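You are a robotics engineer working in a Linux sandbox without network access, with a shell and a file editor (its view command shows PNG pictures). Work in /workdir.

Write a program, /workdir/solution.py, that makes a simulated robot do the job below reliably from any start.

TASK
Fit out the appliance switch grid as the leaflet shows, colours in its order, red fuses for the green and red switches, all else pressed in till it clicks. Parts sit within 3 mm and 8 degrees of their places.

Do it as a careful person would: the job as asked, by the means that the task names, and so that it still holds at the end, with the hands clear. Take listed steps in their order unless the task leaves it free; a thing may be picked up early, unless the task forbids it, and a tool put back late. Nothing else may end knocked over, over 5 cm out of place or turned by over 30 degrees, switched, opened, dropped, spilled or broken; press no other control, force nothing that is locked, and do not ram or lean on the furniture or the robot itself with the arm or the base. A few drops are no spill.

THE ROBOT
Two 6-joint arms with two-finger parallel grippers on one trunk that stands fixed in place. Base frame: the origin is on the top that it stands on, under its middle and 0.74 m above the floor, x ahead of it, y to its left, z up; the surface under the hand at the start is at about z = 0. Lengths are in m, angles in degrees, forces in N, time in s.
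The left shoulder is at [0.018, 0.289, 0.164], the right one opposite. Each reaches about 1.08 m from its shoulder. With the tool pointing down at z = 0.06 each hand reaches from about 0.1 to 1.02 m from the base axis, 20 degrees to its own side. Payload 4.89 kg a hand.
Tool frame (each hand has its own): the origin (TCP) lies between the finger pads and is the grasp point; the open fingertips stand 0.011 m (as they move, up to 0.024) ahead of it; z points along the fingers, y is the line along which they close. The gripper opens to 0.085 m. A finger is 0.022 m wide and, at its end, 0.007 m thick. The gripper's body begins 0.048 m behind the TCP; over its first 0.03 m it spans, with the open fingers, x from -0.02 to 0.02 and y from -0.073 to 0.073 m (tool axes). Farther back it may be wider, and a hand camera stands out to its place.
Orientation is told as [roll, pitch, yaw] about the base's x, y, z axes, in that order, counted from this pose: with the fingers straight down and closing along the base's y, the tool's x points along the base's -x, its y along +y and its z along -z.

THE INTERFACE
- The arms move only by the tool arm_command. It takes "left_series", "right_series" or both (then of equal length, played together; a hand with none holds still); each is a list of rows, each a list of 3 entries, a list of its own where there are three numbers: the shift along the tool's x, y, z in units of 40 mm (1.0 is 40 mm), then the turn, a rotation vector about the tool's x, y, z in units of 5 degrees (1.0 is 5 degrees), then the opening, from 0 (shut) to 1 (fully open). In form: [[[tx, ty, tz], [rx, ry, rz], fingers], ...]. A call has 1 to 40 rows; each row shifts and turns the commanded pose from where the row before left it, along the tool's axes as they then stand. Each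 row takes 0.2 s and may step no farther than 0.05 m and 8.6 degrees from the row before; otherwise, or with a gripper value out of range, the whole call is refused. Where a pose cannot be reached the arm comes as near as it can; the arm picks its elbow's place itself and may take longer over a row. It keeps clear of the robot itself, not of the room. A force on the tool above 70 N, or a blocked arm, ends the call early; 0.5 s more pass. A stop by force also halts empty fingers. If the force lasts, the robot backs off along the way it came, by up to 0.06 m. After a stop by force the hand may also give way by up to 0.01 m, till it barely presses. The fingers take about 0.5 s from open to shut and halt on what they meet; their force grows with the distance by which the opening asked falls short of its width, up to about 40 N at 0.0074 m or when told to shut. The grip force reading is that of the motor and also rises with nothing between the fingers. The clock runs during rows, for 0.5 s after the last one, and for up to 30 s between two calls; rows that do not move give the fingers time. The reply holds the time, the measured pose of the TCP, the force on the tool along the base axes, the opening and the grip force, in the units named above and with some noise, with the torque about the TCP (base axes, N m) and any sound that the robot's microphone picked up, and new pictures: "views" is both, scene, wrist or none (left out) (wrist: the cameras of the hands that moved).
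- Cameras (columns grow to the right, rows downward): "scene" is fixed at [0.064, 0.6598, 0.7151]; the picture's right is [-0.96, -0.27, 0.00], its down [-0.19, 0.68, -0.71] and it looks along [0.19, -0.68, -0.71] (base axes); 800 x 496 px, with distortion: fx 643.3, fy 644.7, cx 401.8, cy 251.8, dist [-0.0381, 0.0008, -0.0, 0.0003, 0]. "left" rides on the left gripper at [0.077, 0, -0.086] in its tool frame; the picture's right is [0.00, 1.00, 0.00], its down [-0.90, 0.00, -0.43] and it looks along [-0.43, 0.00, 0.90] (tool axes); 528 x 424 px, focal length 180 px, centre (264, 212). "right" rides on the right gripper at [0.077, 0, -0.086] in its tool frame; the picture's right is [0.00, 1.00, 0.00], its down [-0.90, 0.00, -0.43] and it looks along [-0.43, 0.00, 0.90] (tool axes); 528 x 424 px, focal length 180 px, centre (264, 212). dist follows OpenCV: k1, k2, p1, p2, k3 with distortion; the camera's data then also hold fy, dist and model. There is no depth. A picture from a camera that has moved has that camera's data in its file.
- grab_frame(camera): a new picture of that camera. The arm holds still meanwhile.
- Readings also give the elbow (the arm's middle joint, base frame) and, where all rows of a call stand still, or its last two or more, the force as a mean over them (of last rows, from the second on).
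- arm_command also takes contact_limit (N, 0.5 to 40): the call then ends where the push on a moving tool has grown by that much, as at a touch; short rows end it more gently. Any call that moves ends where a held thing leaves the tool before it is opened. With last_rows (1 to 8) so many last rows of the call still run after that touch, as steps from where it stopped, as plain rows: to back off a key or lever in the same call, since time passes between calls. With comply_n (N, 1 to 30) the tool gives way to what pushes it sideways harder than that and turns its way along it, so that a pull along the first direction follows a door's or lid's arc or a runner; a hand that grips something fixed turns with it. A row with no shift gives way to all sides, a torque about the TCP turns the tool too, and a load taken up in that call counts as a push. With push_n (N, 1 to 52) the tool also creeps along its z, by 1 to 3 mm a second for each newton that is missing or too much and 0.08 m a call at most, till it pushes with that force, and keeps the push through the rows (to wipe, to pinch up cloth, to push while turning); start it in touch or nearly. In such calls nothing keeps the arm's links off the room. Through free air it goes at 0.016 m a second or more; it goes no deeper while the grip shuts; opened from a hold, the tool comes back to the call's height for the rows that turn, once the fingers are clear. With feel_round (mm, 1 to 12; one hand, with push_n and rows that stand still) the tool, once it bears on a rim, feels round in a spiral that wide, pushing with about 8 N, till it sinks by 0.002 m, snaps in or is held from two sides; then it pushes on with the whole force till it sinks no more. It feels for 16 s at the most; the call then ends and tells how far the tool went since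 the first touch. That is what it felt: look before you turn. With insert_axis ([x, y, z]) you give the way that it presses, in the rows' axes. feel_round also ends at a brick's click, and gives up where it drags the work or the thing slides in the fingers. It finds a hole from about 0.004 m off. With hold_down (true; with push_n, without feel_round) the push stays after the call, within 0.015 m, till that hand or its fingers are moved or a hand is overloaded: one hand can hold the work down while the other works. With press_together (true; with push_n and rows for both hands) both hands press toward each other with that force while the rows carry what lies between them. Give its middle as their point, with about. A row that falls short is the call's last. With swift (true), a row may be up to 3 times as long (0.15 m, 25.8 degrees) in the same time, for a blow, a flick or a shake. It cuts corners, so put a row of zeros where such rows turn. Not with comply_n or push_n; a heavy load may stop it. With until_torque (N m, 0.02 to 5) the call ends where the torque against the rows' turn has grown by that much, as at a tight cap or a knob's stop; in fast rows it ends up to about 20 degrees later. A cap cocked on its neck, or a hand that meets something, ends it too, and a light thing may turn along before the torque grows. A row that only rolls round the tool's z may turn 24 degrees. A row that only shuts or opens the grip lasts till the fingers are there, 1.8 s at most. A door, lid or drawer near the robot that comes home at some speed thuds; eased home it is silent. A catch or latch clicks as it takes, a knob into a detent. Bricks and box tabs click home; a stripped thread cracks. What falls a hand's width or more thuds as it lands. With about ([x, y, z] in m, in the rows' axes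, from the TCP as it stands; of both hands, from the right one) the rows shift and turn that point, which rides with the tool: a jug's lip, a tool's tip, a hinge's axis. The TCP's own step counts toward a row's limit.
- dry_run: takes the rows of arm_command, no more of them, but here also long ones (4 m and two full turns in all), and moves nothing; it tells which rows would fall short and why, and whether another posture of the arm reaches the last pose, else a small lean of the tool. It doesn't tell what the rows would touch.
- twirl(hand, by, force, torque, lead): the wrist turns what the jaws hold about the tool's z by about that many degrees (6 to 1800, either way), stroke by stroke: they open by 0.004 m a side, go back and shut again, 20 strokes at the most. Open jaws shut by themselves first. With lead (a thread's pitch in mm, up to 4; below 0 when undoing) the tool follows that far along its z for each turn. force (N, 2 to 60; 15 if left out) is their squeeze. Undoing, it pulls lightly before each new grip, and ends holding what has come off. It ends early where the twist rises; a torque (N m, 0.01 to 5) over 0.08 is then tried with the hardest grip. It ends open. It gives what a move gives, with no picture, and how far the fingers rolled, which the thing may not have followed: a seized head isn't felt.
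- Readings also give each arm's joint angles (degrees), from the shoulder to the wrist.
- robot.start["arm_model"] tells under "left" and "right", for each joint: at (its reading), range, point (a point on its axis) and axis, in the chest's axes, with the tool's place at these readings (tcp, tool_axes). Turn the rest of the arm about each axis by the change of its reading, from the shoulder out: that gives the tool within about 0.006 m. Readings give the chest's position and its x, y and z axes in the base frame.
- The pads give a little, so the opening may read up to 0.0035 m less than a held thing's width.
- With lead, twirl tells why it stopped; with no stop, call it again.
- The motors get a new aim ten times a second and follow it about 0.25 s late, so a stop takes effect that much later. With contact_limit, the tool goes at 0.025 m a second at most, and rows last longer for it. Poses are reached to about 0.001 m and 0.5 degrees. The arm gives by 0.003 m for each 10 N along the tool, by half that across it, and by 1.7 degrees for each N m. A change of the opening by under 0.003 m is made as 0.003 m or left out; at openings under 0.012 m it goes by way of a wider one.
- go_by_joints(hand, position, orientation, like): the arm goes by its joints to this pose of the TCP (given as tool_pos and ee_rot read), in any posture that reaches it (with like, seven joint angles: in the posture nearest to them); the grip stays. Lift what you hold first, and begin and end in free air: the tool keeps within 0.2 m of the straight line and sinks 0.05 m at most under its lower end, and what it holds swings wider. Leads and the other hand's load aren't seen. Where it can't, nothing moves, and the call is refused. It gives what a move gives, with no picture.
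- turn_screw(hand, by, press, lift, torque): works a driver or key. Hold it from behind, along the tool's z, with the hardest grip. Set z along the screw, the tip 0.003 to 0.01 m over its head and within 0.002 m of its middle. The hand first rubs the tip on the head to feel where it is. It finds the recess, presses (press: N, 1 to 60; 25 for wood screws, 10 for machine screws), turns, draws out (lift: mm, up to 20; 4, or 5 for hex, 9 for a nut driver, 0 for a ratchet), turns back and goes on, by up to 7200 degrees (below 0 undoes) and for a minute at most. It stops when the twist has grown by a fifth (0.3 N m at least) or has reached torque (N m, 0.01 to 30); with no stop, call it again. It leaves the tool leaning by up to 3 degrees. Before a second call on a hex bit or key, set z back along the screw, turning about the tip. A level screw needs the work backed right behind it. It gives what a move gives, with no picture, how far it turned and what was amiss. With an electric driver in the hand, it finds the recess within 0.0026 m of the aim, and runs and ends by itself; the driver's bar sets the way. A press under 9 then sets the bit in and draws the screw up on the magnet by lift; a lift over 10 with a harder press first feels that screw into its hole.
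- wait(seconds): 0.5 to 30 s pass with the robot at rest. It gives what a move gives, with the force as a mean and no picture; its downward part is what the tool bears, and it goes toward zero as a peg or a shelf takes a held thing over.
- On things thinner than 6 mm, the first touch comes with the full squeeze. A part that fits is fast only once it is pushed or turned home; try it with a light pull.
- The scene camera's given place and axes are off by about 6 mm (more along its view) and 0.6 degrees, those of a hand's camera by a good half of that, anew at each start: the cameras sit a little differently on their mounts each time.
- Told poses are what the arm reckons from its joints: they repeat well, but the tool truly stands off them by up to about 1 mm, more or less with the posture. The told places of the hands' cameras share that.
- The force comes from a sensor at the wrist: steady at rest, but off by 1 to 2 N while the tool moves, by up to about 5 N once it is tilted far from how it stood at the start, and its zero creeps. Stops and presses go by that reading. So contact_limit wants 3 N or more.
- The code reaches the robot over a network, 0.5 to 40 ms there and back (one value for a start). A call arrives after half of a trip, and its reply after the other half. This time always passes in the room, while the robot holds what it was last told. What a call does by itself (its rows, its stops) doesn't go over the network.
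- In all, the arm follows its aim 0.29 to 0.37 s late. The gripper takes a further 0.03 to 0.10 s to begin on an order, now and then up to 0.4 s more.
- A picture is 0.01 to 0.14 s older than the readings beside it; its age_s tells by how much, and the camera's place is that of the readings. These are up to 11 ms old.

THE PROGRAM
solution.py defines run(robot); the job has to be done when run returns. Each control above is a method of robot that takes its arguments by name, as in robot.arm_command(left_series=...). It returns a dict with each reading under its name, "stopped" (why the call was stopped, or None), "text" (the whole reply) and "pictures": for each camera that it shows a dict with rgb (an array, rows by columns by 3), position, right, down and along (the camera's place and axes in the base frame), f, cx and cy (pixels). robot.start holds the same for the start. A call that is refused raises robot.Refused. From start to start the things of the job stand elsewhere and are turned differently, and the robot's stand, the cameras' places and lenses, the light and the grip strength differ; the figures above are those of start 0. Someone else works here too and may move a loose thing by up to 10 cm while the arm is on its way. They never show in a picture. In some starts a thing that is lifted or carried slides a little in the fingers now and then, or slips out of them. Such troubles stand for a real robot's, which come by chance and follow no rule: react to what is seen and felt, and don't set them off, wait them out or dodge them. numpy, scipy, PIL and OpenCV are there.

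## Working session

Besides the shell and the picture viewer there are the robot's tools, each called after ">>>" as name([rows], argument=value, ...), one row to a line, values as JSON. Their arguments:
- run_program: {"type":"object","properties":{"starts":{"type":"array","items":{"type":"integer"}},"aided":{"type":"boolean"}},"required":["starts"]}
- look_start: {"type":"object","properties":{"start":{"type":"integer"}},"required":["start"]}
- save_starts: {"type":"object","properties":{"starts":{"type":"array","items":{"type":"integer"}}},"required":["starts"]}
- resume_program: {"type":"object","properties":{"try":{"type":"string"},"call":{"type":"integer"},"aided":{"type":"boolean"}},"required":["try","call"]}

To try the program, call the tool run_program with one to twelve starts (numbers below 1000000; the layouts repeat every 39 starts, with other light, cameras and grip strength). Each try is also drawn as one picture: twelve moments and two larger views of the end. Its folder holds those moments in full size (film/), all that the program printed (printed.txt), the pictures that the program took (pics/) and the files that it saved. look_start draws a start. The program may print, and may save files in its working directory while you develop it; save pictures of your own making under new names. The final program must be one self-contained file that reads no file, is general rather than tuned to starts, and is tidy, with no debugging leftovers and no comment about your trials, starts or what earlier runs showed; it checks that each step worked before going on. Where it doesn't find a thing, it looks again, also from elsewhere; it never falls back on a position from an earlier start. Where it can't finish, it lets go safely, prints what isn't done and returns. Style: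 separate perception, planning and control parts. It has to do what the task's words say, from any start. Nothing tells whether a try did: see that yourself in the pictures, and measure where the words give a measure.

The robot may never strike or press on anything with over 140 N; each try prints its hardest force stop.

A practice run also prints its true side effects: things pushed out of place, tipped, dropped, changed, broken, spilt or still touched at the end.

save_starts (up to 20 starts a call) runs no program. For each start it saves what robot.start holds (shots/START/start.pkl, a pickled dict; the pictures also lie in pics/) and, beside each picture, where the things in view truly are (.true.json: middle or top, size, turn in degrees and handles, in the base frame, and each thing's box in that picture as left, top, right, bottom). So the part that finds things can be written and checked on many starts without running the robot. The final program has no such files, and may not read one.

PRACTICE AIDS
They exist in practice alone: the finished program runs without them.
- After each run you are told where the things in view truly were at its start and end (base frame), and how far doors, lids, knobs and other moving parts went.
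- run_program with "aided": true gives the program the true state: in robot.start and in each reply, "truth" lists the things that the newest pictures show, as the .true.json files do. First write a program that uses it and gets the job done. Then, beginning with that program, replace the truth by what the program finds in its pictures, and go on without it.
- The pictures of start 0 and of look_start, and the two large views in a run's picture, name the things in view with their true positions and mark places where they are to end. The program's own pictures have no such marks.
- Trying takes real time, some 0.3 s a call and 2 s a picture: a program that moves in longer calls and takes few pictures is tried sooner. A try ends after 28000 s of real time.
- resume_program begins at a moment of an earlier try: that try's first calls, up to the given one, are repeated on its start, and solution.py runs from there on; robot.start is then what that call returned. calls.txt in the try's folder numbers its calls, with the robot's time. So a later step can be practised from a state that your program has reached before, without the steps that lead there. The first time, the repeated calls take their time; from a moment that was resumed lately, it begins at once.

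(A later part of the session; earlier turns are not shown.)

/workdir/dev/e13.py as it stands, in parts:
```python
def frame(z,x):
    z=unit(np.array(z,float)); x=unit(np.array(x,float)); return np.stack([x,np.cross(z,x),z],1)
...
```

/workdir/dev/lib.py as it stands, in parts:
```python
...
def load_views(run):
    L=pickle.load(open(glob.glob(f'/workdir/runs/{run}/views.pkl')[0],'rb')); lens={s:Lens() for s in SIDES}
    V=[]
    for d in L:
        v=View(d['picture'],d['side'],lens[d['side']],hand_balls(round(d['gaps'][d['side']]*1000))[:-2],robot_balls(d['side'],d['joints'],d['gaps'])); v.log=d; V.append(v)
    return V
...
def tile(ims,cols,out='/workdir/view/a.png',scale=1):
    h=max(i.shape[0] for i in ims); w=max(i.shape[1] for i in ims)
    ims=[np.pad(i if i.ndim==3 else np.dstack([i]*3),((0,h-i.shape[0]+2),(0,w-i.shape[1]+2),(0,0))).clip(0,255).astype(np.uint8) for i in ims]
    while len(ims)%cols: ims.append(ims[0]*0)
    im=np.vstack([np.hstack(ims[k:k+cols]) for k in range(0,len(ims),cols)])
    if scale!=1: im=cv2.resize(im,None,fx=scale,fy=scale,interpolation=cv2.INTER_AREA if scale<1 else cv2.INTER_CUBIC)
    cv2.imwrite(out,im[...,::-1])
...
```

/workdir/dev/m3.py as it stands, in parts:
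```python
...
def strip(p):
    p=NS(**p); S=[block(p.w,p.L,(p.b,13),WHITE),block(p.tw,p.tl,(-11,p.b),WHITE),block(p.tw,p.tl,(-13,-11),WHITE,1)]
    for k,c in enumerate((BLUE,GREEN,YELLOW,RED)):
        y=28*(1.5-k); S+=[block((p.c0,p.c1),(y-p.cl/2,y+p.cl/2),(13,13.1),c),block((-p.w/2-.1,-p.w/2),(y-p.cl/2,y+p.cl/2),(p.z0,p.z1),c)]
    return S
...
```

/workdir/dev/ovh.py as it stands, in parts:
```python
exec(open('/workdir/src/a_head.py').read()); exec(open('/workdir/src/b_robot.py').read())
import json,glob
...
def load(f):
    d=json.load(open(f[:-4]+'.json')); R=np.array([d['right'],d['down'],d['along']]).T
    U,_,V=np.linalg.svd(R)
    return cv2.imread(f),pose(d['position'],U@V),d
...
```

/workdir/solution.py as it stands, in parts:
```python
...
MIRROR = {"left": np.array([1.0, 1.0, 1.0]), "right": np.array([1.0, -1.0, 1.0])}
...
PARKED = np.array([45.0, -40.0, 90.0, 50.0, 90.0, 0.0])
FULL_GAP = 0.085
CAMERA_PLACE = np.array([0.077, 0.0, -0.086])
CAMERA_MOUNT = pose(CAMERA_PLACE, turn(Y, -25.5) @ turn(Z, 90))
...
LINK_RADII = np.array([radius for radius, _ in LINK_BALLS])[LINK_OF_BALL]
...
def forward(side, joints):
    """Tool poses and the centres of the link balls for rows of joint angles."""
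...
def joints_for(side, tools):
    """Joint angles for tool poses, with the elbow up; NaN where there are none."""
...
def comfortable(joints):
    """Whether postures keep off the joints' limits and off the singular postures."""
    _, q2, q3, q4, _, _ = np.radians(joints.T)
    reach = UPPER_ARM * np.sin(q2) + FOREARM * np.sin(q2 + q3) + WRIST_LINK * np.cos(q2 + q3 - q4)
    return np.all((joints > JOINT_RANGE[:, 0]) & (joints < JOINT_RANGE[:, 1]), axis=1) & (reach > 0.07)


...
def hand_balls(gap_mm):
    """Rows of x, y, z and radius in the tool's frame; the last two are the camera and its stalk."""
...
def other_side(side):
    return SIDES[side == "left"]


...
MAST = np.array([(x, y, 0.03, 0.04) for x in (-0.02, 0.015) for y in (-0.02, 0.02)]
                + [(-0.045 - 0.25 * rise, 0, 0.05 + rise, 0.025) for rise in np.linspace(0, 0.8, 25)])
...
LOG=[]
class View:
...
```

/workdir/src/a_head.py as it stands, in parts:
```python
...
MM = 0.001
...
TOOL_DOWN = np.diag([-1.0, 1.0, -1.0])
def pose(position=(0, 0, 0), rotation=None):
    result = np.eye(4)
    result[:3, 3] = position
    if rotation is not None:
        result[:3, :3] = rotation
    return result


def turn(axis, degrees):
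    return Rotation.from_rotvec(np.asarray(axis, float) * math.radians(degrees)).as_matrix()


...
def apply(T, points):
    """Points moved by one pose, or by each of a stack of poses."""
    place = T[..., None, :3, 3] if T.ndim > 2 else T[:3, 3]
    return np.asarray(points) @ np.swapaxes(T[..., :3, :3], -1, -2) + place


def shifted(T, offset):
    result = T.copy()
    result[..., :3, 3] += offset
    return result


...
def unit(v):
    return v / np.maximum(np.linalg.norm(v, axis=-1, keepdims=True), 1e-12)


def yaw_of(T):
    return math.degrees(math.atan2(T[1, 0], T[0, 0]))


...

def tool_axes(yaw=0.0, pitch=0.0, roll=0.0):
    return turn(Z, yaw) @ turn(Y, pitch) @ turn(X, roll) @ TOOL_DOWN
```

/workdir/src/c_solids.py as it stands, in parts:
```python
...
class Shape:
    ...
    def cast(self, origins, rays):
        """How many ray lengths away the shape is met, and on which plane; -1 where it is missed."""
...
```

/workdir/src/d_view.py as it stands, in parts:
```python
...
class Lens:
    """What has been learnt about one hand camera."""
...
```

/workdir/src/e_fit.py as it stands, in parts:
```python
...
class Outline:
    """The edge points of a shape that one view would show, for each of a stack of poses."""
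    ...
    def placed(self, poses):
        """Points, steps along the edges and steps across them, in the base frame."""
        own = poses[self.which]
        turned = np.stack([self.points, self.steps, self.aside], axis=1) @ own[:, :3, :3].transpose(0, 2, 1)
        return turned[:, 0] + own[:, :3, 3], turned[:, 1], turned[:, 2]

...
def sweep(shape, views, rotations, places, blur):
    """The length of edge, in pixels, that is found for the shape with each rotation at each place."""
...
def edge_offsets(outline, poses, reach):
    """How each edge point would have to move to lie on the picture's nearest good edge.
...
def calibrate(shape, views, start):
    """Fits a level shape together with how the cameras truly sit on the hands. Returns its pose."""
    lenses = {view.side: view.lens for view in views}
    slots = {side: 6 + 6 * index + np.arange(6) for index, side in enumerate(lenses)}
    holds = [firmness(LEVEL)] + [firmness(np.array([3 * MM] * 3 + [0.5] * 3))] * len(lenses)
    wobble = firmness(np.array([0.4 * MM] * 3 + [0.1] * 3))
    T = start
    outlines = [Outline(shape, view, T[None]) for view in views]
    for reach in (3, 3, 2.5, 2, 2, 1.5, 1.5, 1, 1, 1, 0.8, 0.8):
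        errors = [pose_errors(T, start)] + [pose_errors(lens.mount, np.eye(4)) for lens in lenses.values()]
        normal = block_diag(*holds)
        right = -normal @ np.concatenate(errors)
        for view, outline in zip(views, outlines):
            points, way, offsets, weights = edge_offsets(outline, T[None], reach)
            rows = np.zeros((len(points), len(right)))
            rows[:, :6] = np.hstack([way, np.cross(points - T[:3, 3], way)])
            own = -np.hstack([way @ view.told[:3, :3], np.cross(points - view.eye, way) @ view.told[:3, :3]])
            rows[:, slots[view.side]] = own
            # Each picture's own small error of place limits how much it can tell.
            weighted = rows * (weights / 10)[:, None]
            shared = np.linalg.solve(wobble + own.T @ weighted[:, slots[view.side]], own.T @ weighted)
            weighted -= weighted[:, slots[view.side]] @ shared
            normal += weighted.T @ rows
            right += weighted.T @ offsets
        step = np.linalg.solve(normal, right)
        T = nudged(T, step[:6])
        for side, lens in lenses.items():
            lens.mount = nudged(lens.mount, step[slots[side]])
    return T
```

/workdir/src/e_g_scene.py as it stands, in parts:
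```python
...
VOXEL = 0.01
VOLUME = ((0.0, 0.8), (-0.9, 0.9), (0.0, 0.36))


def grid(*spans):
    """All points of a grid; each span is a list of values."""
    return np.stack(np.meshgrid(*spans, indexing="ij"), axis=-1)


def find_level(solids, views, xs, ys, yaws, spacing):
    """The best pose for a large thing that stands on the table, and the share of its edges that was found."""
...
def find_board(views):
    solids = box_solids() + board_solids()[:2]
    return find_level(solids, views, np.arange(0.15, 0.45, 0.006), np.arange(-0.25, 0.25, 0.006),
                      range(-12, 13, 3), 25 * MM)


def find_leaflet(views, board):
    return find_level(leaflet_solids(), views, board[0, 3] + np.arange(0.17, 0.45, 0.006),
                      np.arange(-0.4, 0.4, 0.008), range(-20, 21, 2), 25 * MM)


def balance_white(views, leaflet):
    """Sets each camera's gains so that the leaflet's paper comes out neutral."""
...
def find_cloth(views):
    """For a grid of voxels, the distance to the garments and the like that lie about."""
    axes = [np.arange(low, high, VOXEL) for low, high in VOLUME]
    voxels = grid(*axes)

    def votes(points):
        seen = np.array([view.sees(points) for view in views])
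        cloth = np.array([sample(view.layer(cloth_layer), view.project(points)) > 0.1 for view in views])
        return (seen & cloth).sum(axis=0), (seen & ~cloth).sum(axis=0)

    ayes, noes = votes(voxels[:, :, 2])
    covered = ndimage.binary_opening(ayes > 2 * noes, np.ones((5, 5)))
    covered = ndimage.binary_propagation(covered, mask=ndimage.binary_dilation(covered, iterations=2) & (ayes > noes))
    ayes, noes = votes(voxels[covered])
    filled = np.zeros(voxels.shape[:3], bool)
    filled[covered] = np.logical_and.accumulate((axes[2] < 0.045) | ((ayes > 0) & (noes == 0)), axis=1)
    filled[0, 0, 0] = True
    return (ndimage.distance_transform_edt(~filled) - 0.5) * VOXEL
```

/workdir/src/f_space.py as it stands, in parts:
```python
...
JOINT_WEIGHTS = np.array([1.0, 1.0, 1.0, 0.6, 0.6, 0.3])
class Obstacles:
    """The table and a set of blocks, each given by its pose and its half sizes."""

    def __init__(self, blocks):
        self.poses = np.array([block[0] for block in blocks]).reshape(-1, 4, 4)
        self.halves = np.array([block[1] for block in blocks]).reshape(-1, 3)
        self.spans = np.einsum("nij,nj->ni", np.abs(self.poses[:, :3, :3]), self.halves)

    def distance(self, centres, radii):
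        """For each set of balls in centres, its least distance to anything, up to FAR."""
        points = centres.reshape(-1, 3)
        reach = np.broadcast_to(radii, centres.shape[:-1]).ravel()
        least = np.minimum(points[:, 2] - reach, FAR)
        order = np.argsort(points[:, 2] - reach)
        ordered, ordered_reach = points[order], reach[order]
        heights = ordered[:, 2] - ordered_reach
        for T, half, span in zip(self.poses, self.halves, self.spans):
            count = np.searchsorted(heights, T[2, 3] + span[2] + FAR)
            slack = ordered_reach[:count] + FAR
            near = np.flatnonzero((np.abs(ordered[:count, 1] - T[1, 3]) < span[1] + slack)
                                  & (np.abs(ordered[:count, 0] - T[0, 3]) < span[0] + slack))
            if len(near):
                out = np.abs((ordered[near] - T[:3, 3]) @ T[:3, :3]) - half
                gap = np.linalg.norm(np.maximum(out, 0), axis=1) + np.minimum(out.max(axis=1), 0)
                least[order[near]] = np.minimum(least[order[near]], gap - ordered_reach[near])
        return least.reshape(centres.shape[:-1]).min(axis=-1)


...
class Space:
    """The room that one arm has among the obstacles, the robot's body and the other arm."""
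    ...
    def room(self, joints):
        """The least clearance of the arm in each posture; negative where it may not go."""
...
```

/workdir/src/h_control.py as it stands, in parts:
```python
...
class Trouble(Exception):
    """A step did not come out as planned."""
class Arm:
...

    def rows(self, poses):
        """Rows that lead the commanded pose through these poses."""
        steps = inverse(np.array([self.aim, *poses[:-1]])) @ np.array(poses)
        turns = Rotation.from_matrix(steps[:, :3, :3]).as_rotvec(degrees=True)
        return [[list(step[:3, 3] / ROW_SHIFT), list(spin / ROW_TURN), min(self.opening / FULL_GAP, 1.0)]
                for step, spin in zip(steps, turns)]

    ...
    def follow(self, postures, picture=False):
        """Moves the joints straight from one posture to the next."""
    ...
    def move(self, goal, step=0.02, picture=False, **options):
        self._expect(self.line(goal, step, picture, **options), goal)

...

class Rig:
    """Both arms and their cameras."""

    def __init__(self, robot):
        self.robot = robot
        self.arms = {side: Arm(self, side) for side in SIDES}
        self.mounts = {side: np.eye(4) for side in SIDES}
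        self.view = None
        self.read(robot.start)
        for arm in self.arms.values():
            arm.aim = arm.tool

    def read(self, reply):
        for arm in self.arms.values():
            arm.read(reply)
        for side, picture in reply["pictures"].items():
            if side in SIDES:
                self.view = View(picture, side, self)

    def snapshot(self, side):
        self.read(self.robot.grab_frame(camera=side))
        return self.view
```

View /workdir/view/a.png

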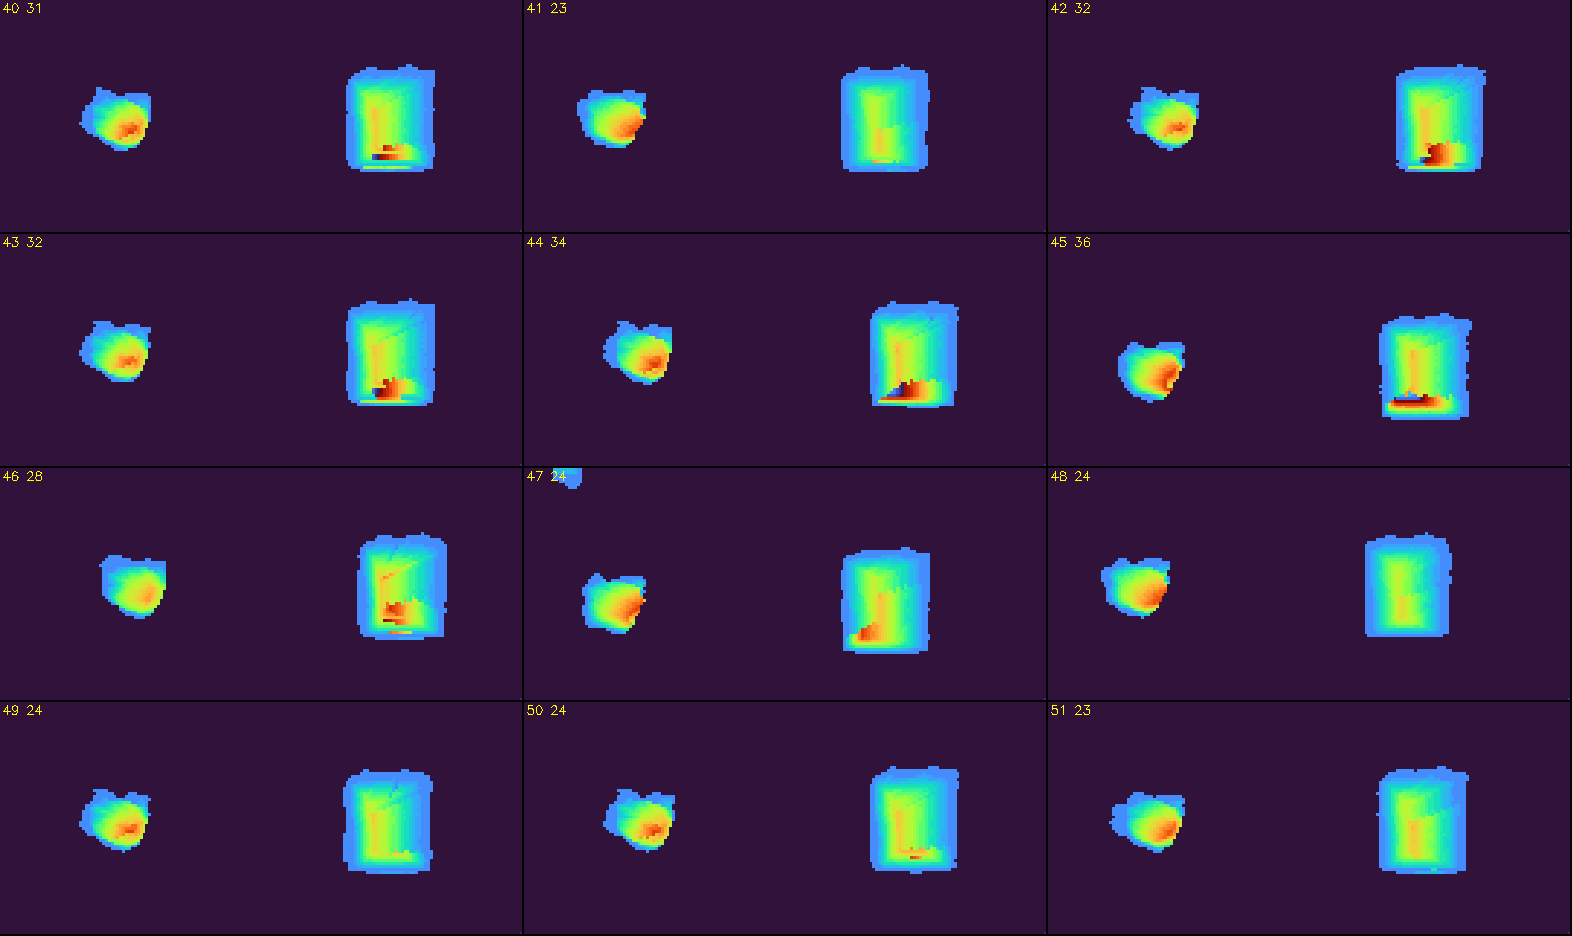

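```bash
cd /workdir; python - <<'E'
def sub(p,a,b):
    s=open(p).read(); assert a in s,(p,a); open(p,'w').write(s.replace(a,b))
sub('src/e_g_scene.py','VOLUME = ((0.0, 0.8), (-0.9, 0.9), (0.0, 0.36))','VOLUME = ((0.0, 0.8), (-0.9, 0.9), (0.0, 0.28))\nHIGHEST_HEAP = 0.175')
sub('src/e_g_scene.py','''    filled[0, 0, 0] = True
''','''    filled[..., axes[2] > HIGHEST_HEAP] = False
    filled[0, 0, 0] = True
''')
sub('src/e_fit.py','''    outlines = [Outline(shape, view, T[None]) for view in views]
    for reach in (3, 3, 2.5, 2, 2, 1.5, 1.5, 1, 1, 1, 0.8, 0.8):
''','''    outlines = [Outline(shape, view, T[None]) for view in views]
    shifts = grid(*[np.arange(-15, 16, 1.5) * MM] * 2, [0.0]).reshape(-1, 3)
    for reach in (None, 2.5, 2, 2, 1.5, 1.5, 1, 1, 1, 0.8, 0.8):
''')
sub('src/e_fit.py','''            points, way, offsets, weights = edge_offsets(outline, T[None], reach)
            rows = np.zeros((len(points), len(right)))
''','''            points, way, offsets, weights = edge_offsets(outline, T[None], reach or 5)
            if reach is None:
                offsets = way @ shifts[sweep(shape, [view], [T[:3, :3]], T[:3, 3] + shifts, 1.0).argmax()]
            rows = np.zeros((len(points), len(right)))
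''')
g='''def grid(*spans):
    """All points of a grid; each span is a list of values."""
    return np.stack(np.meshgrid(*spans, indexing="ij"), axis=-1)


'''
sub('src/e_g_scene.py',g,'')
sub('src/a_head.py','def tool_axes(',g+'def tool_axes(')
sub('src/f_space.py','''    """The table and a set of blocks, each given by its pose and its half sizes."""

    def __init__(self, blocks):
''','''    """The table, the cloth on it and a set of blocks, each given by its pose and its half sizes."""

    def __init__(self, blocks, cloth=None):
        self.cloth = cloth
''')
sub('src/f_space.py','''        order = np.argsort(points[:, 2] - reach)
''','''        if self.cloth is not None:
            voxels = (points - np.array(VOLUME)[:, 0]).T / VOXEL
            least = np.minimum(least, ndimage.map_coordinates(self.cloth, voxels, order=1, mode="nearest") - reach)
        order = np.argsort(points[:, 2] - reach)
''')
s=open('src/h_control.py').read()
s=s[:s.index('class Rig:')]+'''class Rig:
    """Both arms and their cameras."""

    def __init__(self, robot):
        self.robot = robot
        self.arms = {side: Arm(self, side) for side in SIDES}
        self.lenses = {side: Lens() for side in SIDES}
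        self.random = np.random.default_rng(0)
        self.view = None
        self.read(robot.start)
        for arm in self.arms.values():
            arm.aim = arm.tool

    def read(self, reply):
        for arm in self.arms.values():
            arm.read(reply)
        for side in set(SIDES) & set(reply["pictures"]):
            own, other = self.arms[side], self.arms[other_side(side)]
            robot = [MAST, own.links()[:-3], other.links(), placed(other.tool, other.hand())]
            self.view = View(reply["pictures"][side], side, self.lenses[side], own.hand()[:-2], np.vstack(robot))

    def snapshot(self, side):
        self.read(self.robot.grab_frame(camera=side))
        return self.view

    def travel(self, side, joints, obstacles, picture=False, park=True):
        """Takes one arm to a posture by a free route, with the other arm parked first."""
        arm, other = self.arms[side], self.arms[other_side(side)]
        if park and np.abs(other.joints - PARKED).max() > 3:
            self.travel(other.side, PARKED, obstacles, park=False)
        route = Space(side, arm.bulk(), obstacles, other.joints, other.bulk()).route(arm.joints, joints, self.random)
        if route is None:
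            raise Trouble("there is no free way")
        arm.follow(route, picture)
        return self.view

    def tour(self, stations, obstacles):
        """Takes a picture at each of these sides and postures, in a short order."""
        views, stations = [], list(stations)
        while stations:
            side, joints = stations.pop(np.argmin([self.effort(*station) for station in stations]))
            views.append(self.travel(side, joints, obstacles, picture=True))
        return views

    def effort(self, side, joints):
        """A measure of how far the arms have to go till one of them has this posture."""
        changes = np.array([joints - self.arms[side].joints, PARKED - self.arms[other_side(side)].joints])
        return np.linalg.norm(changes * JOINT_WEIGHTS, axis=1) @ (1, 3)
'''
s=s.replace('''    def rows(self, poses):''','''    def links(self):
        return np.column_stack([forward(self.side, self.joints)[1][0], LINK_RADII])

    def hand(self):
        return hand_balls(round(min(self.gap, FULL_GAP) / MM))

    def bulk(self):
        """Balls of the hand and of what it holds, in the tool's frame."""
        if self.load is None:
            return self.hand()
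        return np.vstack([placed(self.grasp, self.load.kind.balls), self.hand()])

    def rows(self, poses):''')
open('src/h_control.py','w').write(s)
E
cat > src/g_a_looks.py <<'E'
# ----------------------------------------------------------------------------
# Planning: where to look from
# ----------------------------------------------------------------------------

LOOK_ROOM = 0.012
OVERVIEWS = (((0.45, 0.52, 0.32), 0), ((0.33, 0.32, 0.32), 0), ((0.5, 0.22, 0.32), 0), ((0.33, 0.08, 0.32), 0),
             ((0.36, 0.0, 0.32), -22))


def free_space(side, obstacles, hand):
    return Space(side, hand, obstacles, PARKED, hand_balls(85))


def overview_stations(shift):
    """High postures, clear of anything on the table, that show all of it between them."""
    return [(side, joints_for(side, pose((place + shift) * MIRROR[side], tool_axes(0, pitch)))[0])
            for side in SIDES for place, pitch in OVERVIEWS]


def tools_at(eyes, yaws, pitches):
    """All tool poses with these turns that put the camera at one of these places."""
    axes = np.array([tool_axes(yaw, pitch) for yaw in yaws for pitch in pitches])
    tools = np.tile(np.eye(4), (len(eyes), len(axes), 1, 1))
    tools[..., :3, :3], tools[..., :3, 3] = axes, eyes[:, None] - axes @ CAMERA_PLACE
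    return tools.reshape(-1, 4, 4)


def sight(tools, targets):
    """How well the camera shows each target from each tool pose, and along which direction."""
    cameras = tools @ CAMERA_MOUNT
    rays = targets - cameras[:, None, :3, 3]
    local = rays @ cameras[:, :3, :3]
    across, down = (local[..., axis] / np.maximum(local[..., 2], 1e-4) for axis in (0, 1))
    framed = (np.abs(across) < 1.2) & (down > -0.95) & (down < 0.03)
    steep = -unit(rays)[..., 2] > 0.6
    return framed * steep * np.minimum(0.2 / np.linalg.norm(rays, axis=-1), 1.25) ** 2, unit(rays)


def choose_stations(spaces, tools, targets, count, known=(), cover=None):
    """Picks postures till each target is shown about count times, from unlike directions.

    spaces: the free space of each arm that may look; known: views that are there already."""
    options = [(side, joints_for(side, tools)) for side in spaces]
    usable = np.array([comfortable(joints) for _, joints in options])
    quality, directions = sight(tools, targets)
    novelty, wanted = np.ones_like(quality), np.full(len(targets), float(count))

    def note(tool):
        shown, along = (values[0] for values in sight(tool[None], targets))
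        wanted[:] -= np.minimum(1.5 * shown, 1)
        np.minimum(novelty, np.where(shown > 0.4, np.linalg.norm(directions - along, axis=-1) / 0.7, 1), out=novelty)

    for view in known:
        note(view.tool)
    stations = []
    for _ in range(400):
        gains = (quality * novelty) @ np.clip(wanted, 0, 2) * usable.any(axis=0)
        best = gains.argmax()
        if gains[best] < 0.2 + 0.02 * len(targets):
            break
        if cover is not None:
            eye = apply(tools[best], CAMERA_PLACE)
            hidden = (cover.cast(eye[None], targets - eye)[0] < 1) & (quality[best] > 0)
            if hidden.any():
                quality[best, hidden] = 0
                continue
        able = [(side, joints[best]) for (side, joints), reaches in zip(options, usable[:, best])
                if reaches and spaces[side].room(joints[best])[0] > LOOK_ROOM]
        usable[:, best] = False
        if able:
            stations.append(min(able, key=lambda station: np.abs(station[1] - PARKED) @ JOINT_WEIGHTS))
            note(tools[best])
    return stations


def survey_stations(spaces, low, high, count=4, known=()):
    """Low postures that show the table between two corners from several sides."""
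    targets = grid(*(np.arange(a, b, 0.035) for a, b in zip(low, high)), [0.02]).reshape(-1, 3)
    eyes = grid(*(np.arange(a - 0.04, b + 0.05, 0.045) for a, b in zip(low, high)), [0.205]).reshape(-1, 3)
    return choose_stations(spaces, tools_at(eyes, range(0, 360, 45), [0]), targets, count, known)


def calibration_stations(space, board):
    """Postures that show the box with the hand turned all ways."""
    stations = []
    for yaw in range(0, 360, 72):
        tools = [pose(board[:3, 3] + (0, 0, height) + ahead * turn(Z, yaw + more) @ X, tool_axes(yaw + more))
                 for height in (0.16, 0.2) for more in (0, 18, -18, 36) for ahead in (0.04, 0.07)]
        joints = joints_for(space.side, tools)
        stations += [(space.side, posture) for posture in joints[space.room(joints) > LOOK_ROOM][:1]]
    return stations
E
cat > dev/e15.py <<'E'
import pickle,time
def run(robot):
    rig=Rig(robot); LOG=[]
    old=rig.read
    def read(reply):
        old(reply)
        for side in set(SIDES)&set(reply['pictures']): LOG.append(dict(picture=reply['pictures'][side],side=side,joints={k:a.joints for k,a in rig.arms.items()},gaps={k:a.gap for k,a in rig.arms.items()}))
    rig.read=read
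    try:
        for a in rig.arms.values(): a.move(shifted(a.aim,Z*(0.38-a.aim[2,3])))
        V=rig.tour(overview_stations(np.zeros(3)),Obstacles([(pose((0.6,0,0.135)),(0.33,0.9,0.135))]))
        B,q=find_board(V); L,ql=find_leaflet(V,B); balance_white(V,L); C=find_cloth(V)
        ob=Obstacles([(B@pose((0.06,0,0.035)),(0.25,0.4,0.04)),(L@CARD@pose((0.15,0,-0.05)),(0.155,0.215,0.055))],C)
        sp={s:free_space(s,ob,hand_balls(85)) for s in SIDES}
        st=[x for s in SIDES for x in calibration_stations(sp[s],B)]; n=len(st)
        class K:
            def __init__(k,x): k.tool=forward(*x)[0][0]
        t=time.time(); more=survey_stations(sp,B[:2,3]+(-0.17,-0.36),(L[0,3]+0.01,B[1,3]+0.36),4,[K(x) for x in st]); t=time.time()-t
        pickle.dump([forward(*x)[0][0] for x in st],open('calib.pkl','wb'))
        rig.tour(st+more,ob)
        print(n,len(more),round(t,1))
    finally:
        pickle.dump(LOG,open('views.pkl','wb'))
E
cat > build.sh <<'E'
#!/bin/sh
cd /workdir; python - "$@" <<'P'
import glob,sys
parts=[open(f).read().strip('\n') for f in sorted(glob.glob('src/*.py'))+sys.argv[1:]]
open('solution.py','w').write('\n\n\n'.join(parts)+'\n')
P
python -m py_compile solution.py
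E
chmod +x build.sh; ./build.sh dev/e15.py
cat > dev/t2.py <<'E'
exec(open('/workdir/dev/lib.py').read())
for s in map(int,sys.argv[1:]):
    V=load_views(f'014_start{s}')[2:]
    B,q=find_board(V); L,ql=find_leaflet(V,B); balance_white(V,L); C=find_cloth(V)
    ob=Obstacles([(B@pose((0.06,0,0.035)),(0.25,0.4,0.04)),(L@CARD@pose((0.15,0,-0.05)),(0.155,0.215,0.055))],C)
    sp={s:free_space(s,ob,hand_balls(85)) for s in SIDES}
    st=[x for s in SIDES for x in calibration_stations(sp[s],B)]
    class K:
        def __init__(k,x): k.tool=forward(*x)[0][0]
    t=time.time(); more=survey_stations(sp,B[:2,3]+(-0.17,-0.36),(L[0,3]+0.01,B[1,3]+0.36),4,[K(x) for x in st]); print(len(st),len(more),time.time()-t)
    for x in st+more: T=K(x).tool; print(x[0][0],np.round(apply(T,CAMERA_PLACE),2),round(yaw_of(T@pose(rotation=TOOL_DOWN))),end='; ')
    tg=grid(np.arange(0.55,0.08,-0.04),np.arange(0.46,-0.42,-0.04),[0.02]); qq=sight(np.array([K(x).tool for x in st+more]),tg.reshape(-1,3))[0]
    print(); print((qq>0.4).sum(0).reshape(tg.shape[:2]))
E
python dev/t2.py 40 47
```

```text
10 19 0.47290754318237305
l [0.25 0.01 0.24] 0; l [ 0.28 -0.03  0.24] 72; l [0.29 0.   0.24] 144; l [0.32 0.03 0.24] -144; l [0.28 0.04 0.24] -72; r [0.25 0.01 0.24] 0; r [ 0.28 -0.03  0.24] 72; r [ 0.32 -0.01  0.24] 144; r [0.32 0.03 0.24] -144; r [0.28 0.04 0.24] -72; r [ 0.3 -0.3  0.2] 90; l [0.39 0.24 0.2 ] -135; l [0.26 0.33 0.2 ] -90; r [ 0.39 -0.17  0.21] 135; r [ 0.17 -0.21  0.21] 0; l [0.17 0.19 0.21] 0; r [ 0.48 -0.26  0.2 ] 135; r [0.48 0.15 0.2 ] 180; l [0.44 0.33 0.21] -135; l [ 0.17 -0.35  0.2 ] 90; r [ 0.44 -0.39  0.2 ] 0; l [0.17 0.28 0.2 ] -45; l [ 0.53 -0.12  0.2 ] 180; l [ 0.26 -0.17  0.21] -90; r [0.3  0.19 0.21] 90; l [0.57 0.28 0.2 ] 90; l [ 0.08 -0.26  0.2 ] 45; l [ 0.39 -0.3   0.2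 ] 90; r [ 0.08 -0.08  0.2 ] 0; 
[[ 0  0  0  1  2  2  1  1  1  0  1  1  1  2  2  2  2  3  3  2  1  0]
 [ 0  0  0  2  3  4  3  3  3  2  3  4  3  2  3  2  3  5  5  4  2  1]
 [ 0  0  1  3  4  5  4  4  6  6  5  7  5  7  6  3  3  6  6  5  5  1]
 [ 0  1  2  4  4  6  4  3  7  6  4  6  8  6  5  6  3  5  5  4  4  2]
 [ 1  1  3  4  5  6  3  5  7  5  5  9  8  6  5  6  4  6  6  5  4  2]
 [ 1  1  3  5  3  3  2  6  7  8 10 10 10  7  7  6  6  4  6  4  4  2]
 [ 1  2  4  4  3  3  5  4  7  8 10 10 10 10  7  7  4  4  5  5  4  2]
 [ 1  2  4  3  3  4  5  5  6  8 10 10 10 10  8  5  5  4  5  4  5  2]
 [ 0  3  3  4  4  4  7  6  6 10 11 11 12  9  5  6  6  5  6  6  5  3]
 [ 0  0  3  4  3  4  3  7  6  7  9 10  9  9  7  6  6  4  7  4  4  3]
 [ 0  0  2  3  3  4  3  3  6  6  6  6  6  8  6  5  3  5  6  5  4  3]
 [ 0  0  1  2  3  4  3  3  2  5  6  5  5  5  5  3  4  5  6  4  3  2]]
10 21 0.5572164058685303
l [0.2  0.11 0.25] 0; l [0.23 0.07 0.25] 72; l [0.27 0.1  0.25] 162; l [0.27 0.13 0.25] -144; l [0.23 0.14 0.25] -72; r [0.2  0.11 0.25] 0; r [0.23 0.07 0.25] 72; r [0.27 0.09 0.25] 144; r [0.27 0.13 0.25] -144; r [0.23 0.14 0.25] -72; r [ 0.3 -0.2  0.2] 90; l [0.34 0.34 0.2 ] -135; l [ 0.43 -0.07  0.2 ] 180; r [ 0.16 -0.16  0.2 ] 45; l [0.25 0.43 0.2 ] -90; r [0.48 0.25 0.2 ] 180; r [0.12 0.29 0.2 ] 0; l [ 0.43 -0.2   0.2 ] 90; l [0.43 0.38 0.2 ] -135; r [ 0.07 -0.2   0.2 ] 90; r [0.48 0.07 0.2 ] -180; r [ 0.07 -0.02  0.2 ] 0; r [0.25 0.29 0.2 ] 90; l [ 0.3  -0.07  0.2 ] -45; l [0.34 0.47 0.2 ] -90; l [ 0.52 -0.16  0.2 ] -135; r [ 0.21 -0.25  0.21] 90; l [0.03 0.2  0.2 ] 0; r [0.52 0.34 0.21] 180; r [ 0.16 -0.07  0.2 ] 180; r [0.21 0.34 0.21] 45; 
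[[ 2  2  2  2  2  2  2  2  0  0  0  0  0  0  1  2  2  2  2  1  0  0]
 [ 2  3  4  3  3  3  4  4  3  2  1  2  1  2  2  3  3  2  2  0  0  0]
 [ 2  4  6  5  3  5  5  4  3  3  4  3  4  3  3  4  4  4  1  0  0  0]
 [ 5  5  6  5  5  6  7  6  6  7  6  7  6  4  3  5  5  3  3  0  0  0]
 [ 4  4  5  5  4  9  8  6  8  7  8  8  8  4  4  5  4  4  4  0  0  0]
 [ 3  3  5  4  4  7  6  4  9  9  6  6  6  5  3  4  4  5  5  1  0  0]
 [ 3  4  5  4  7  7  7  8 10 10 10  9  8  6  1  3  5  4  4  1  0  0]
 [ 4  4  5  4  6  6  9 10 10 10 10  8  7  6  4  5  6  5  4  2  0  0]
 [ 4  4  5  4  7  7  8 10 10 10 10  8  4  5  5  5  6  5  5  2  0  0]
 [ 5  5  6  4  7  6  5 10 11 12 12  9  5  6  7  5  6  6  5  1  0  0]
 [ 5  5  5  4  6  6  7 10 11 12 10  8  7  7  5  6  7  6  4  1  0  0]
 [ 3  4  5  4  3  5  6  9  8  8  8  7  5  4  3  5  6  5  3  1  0  0]]
```

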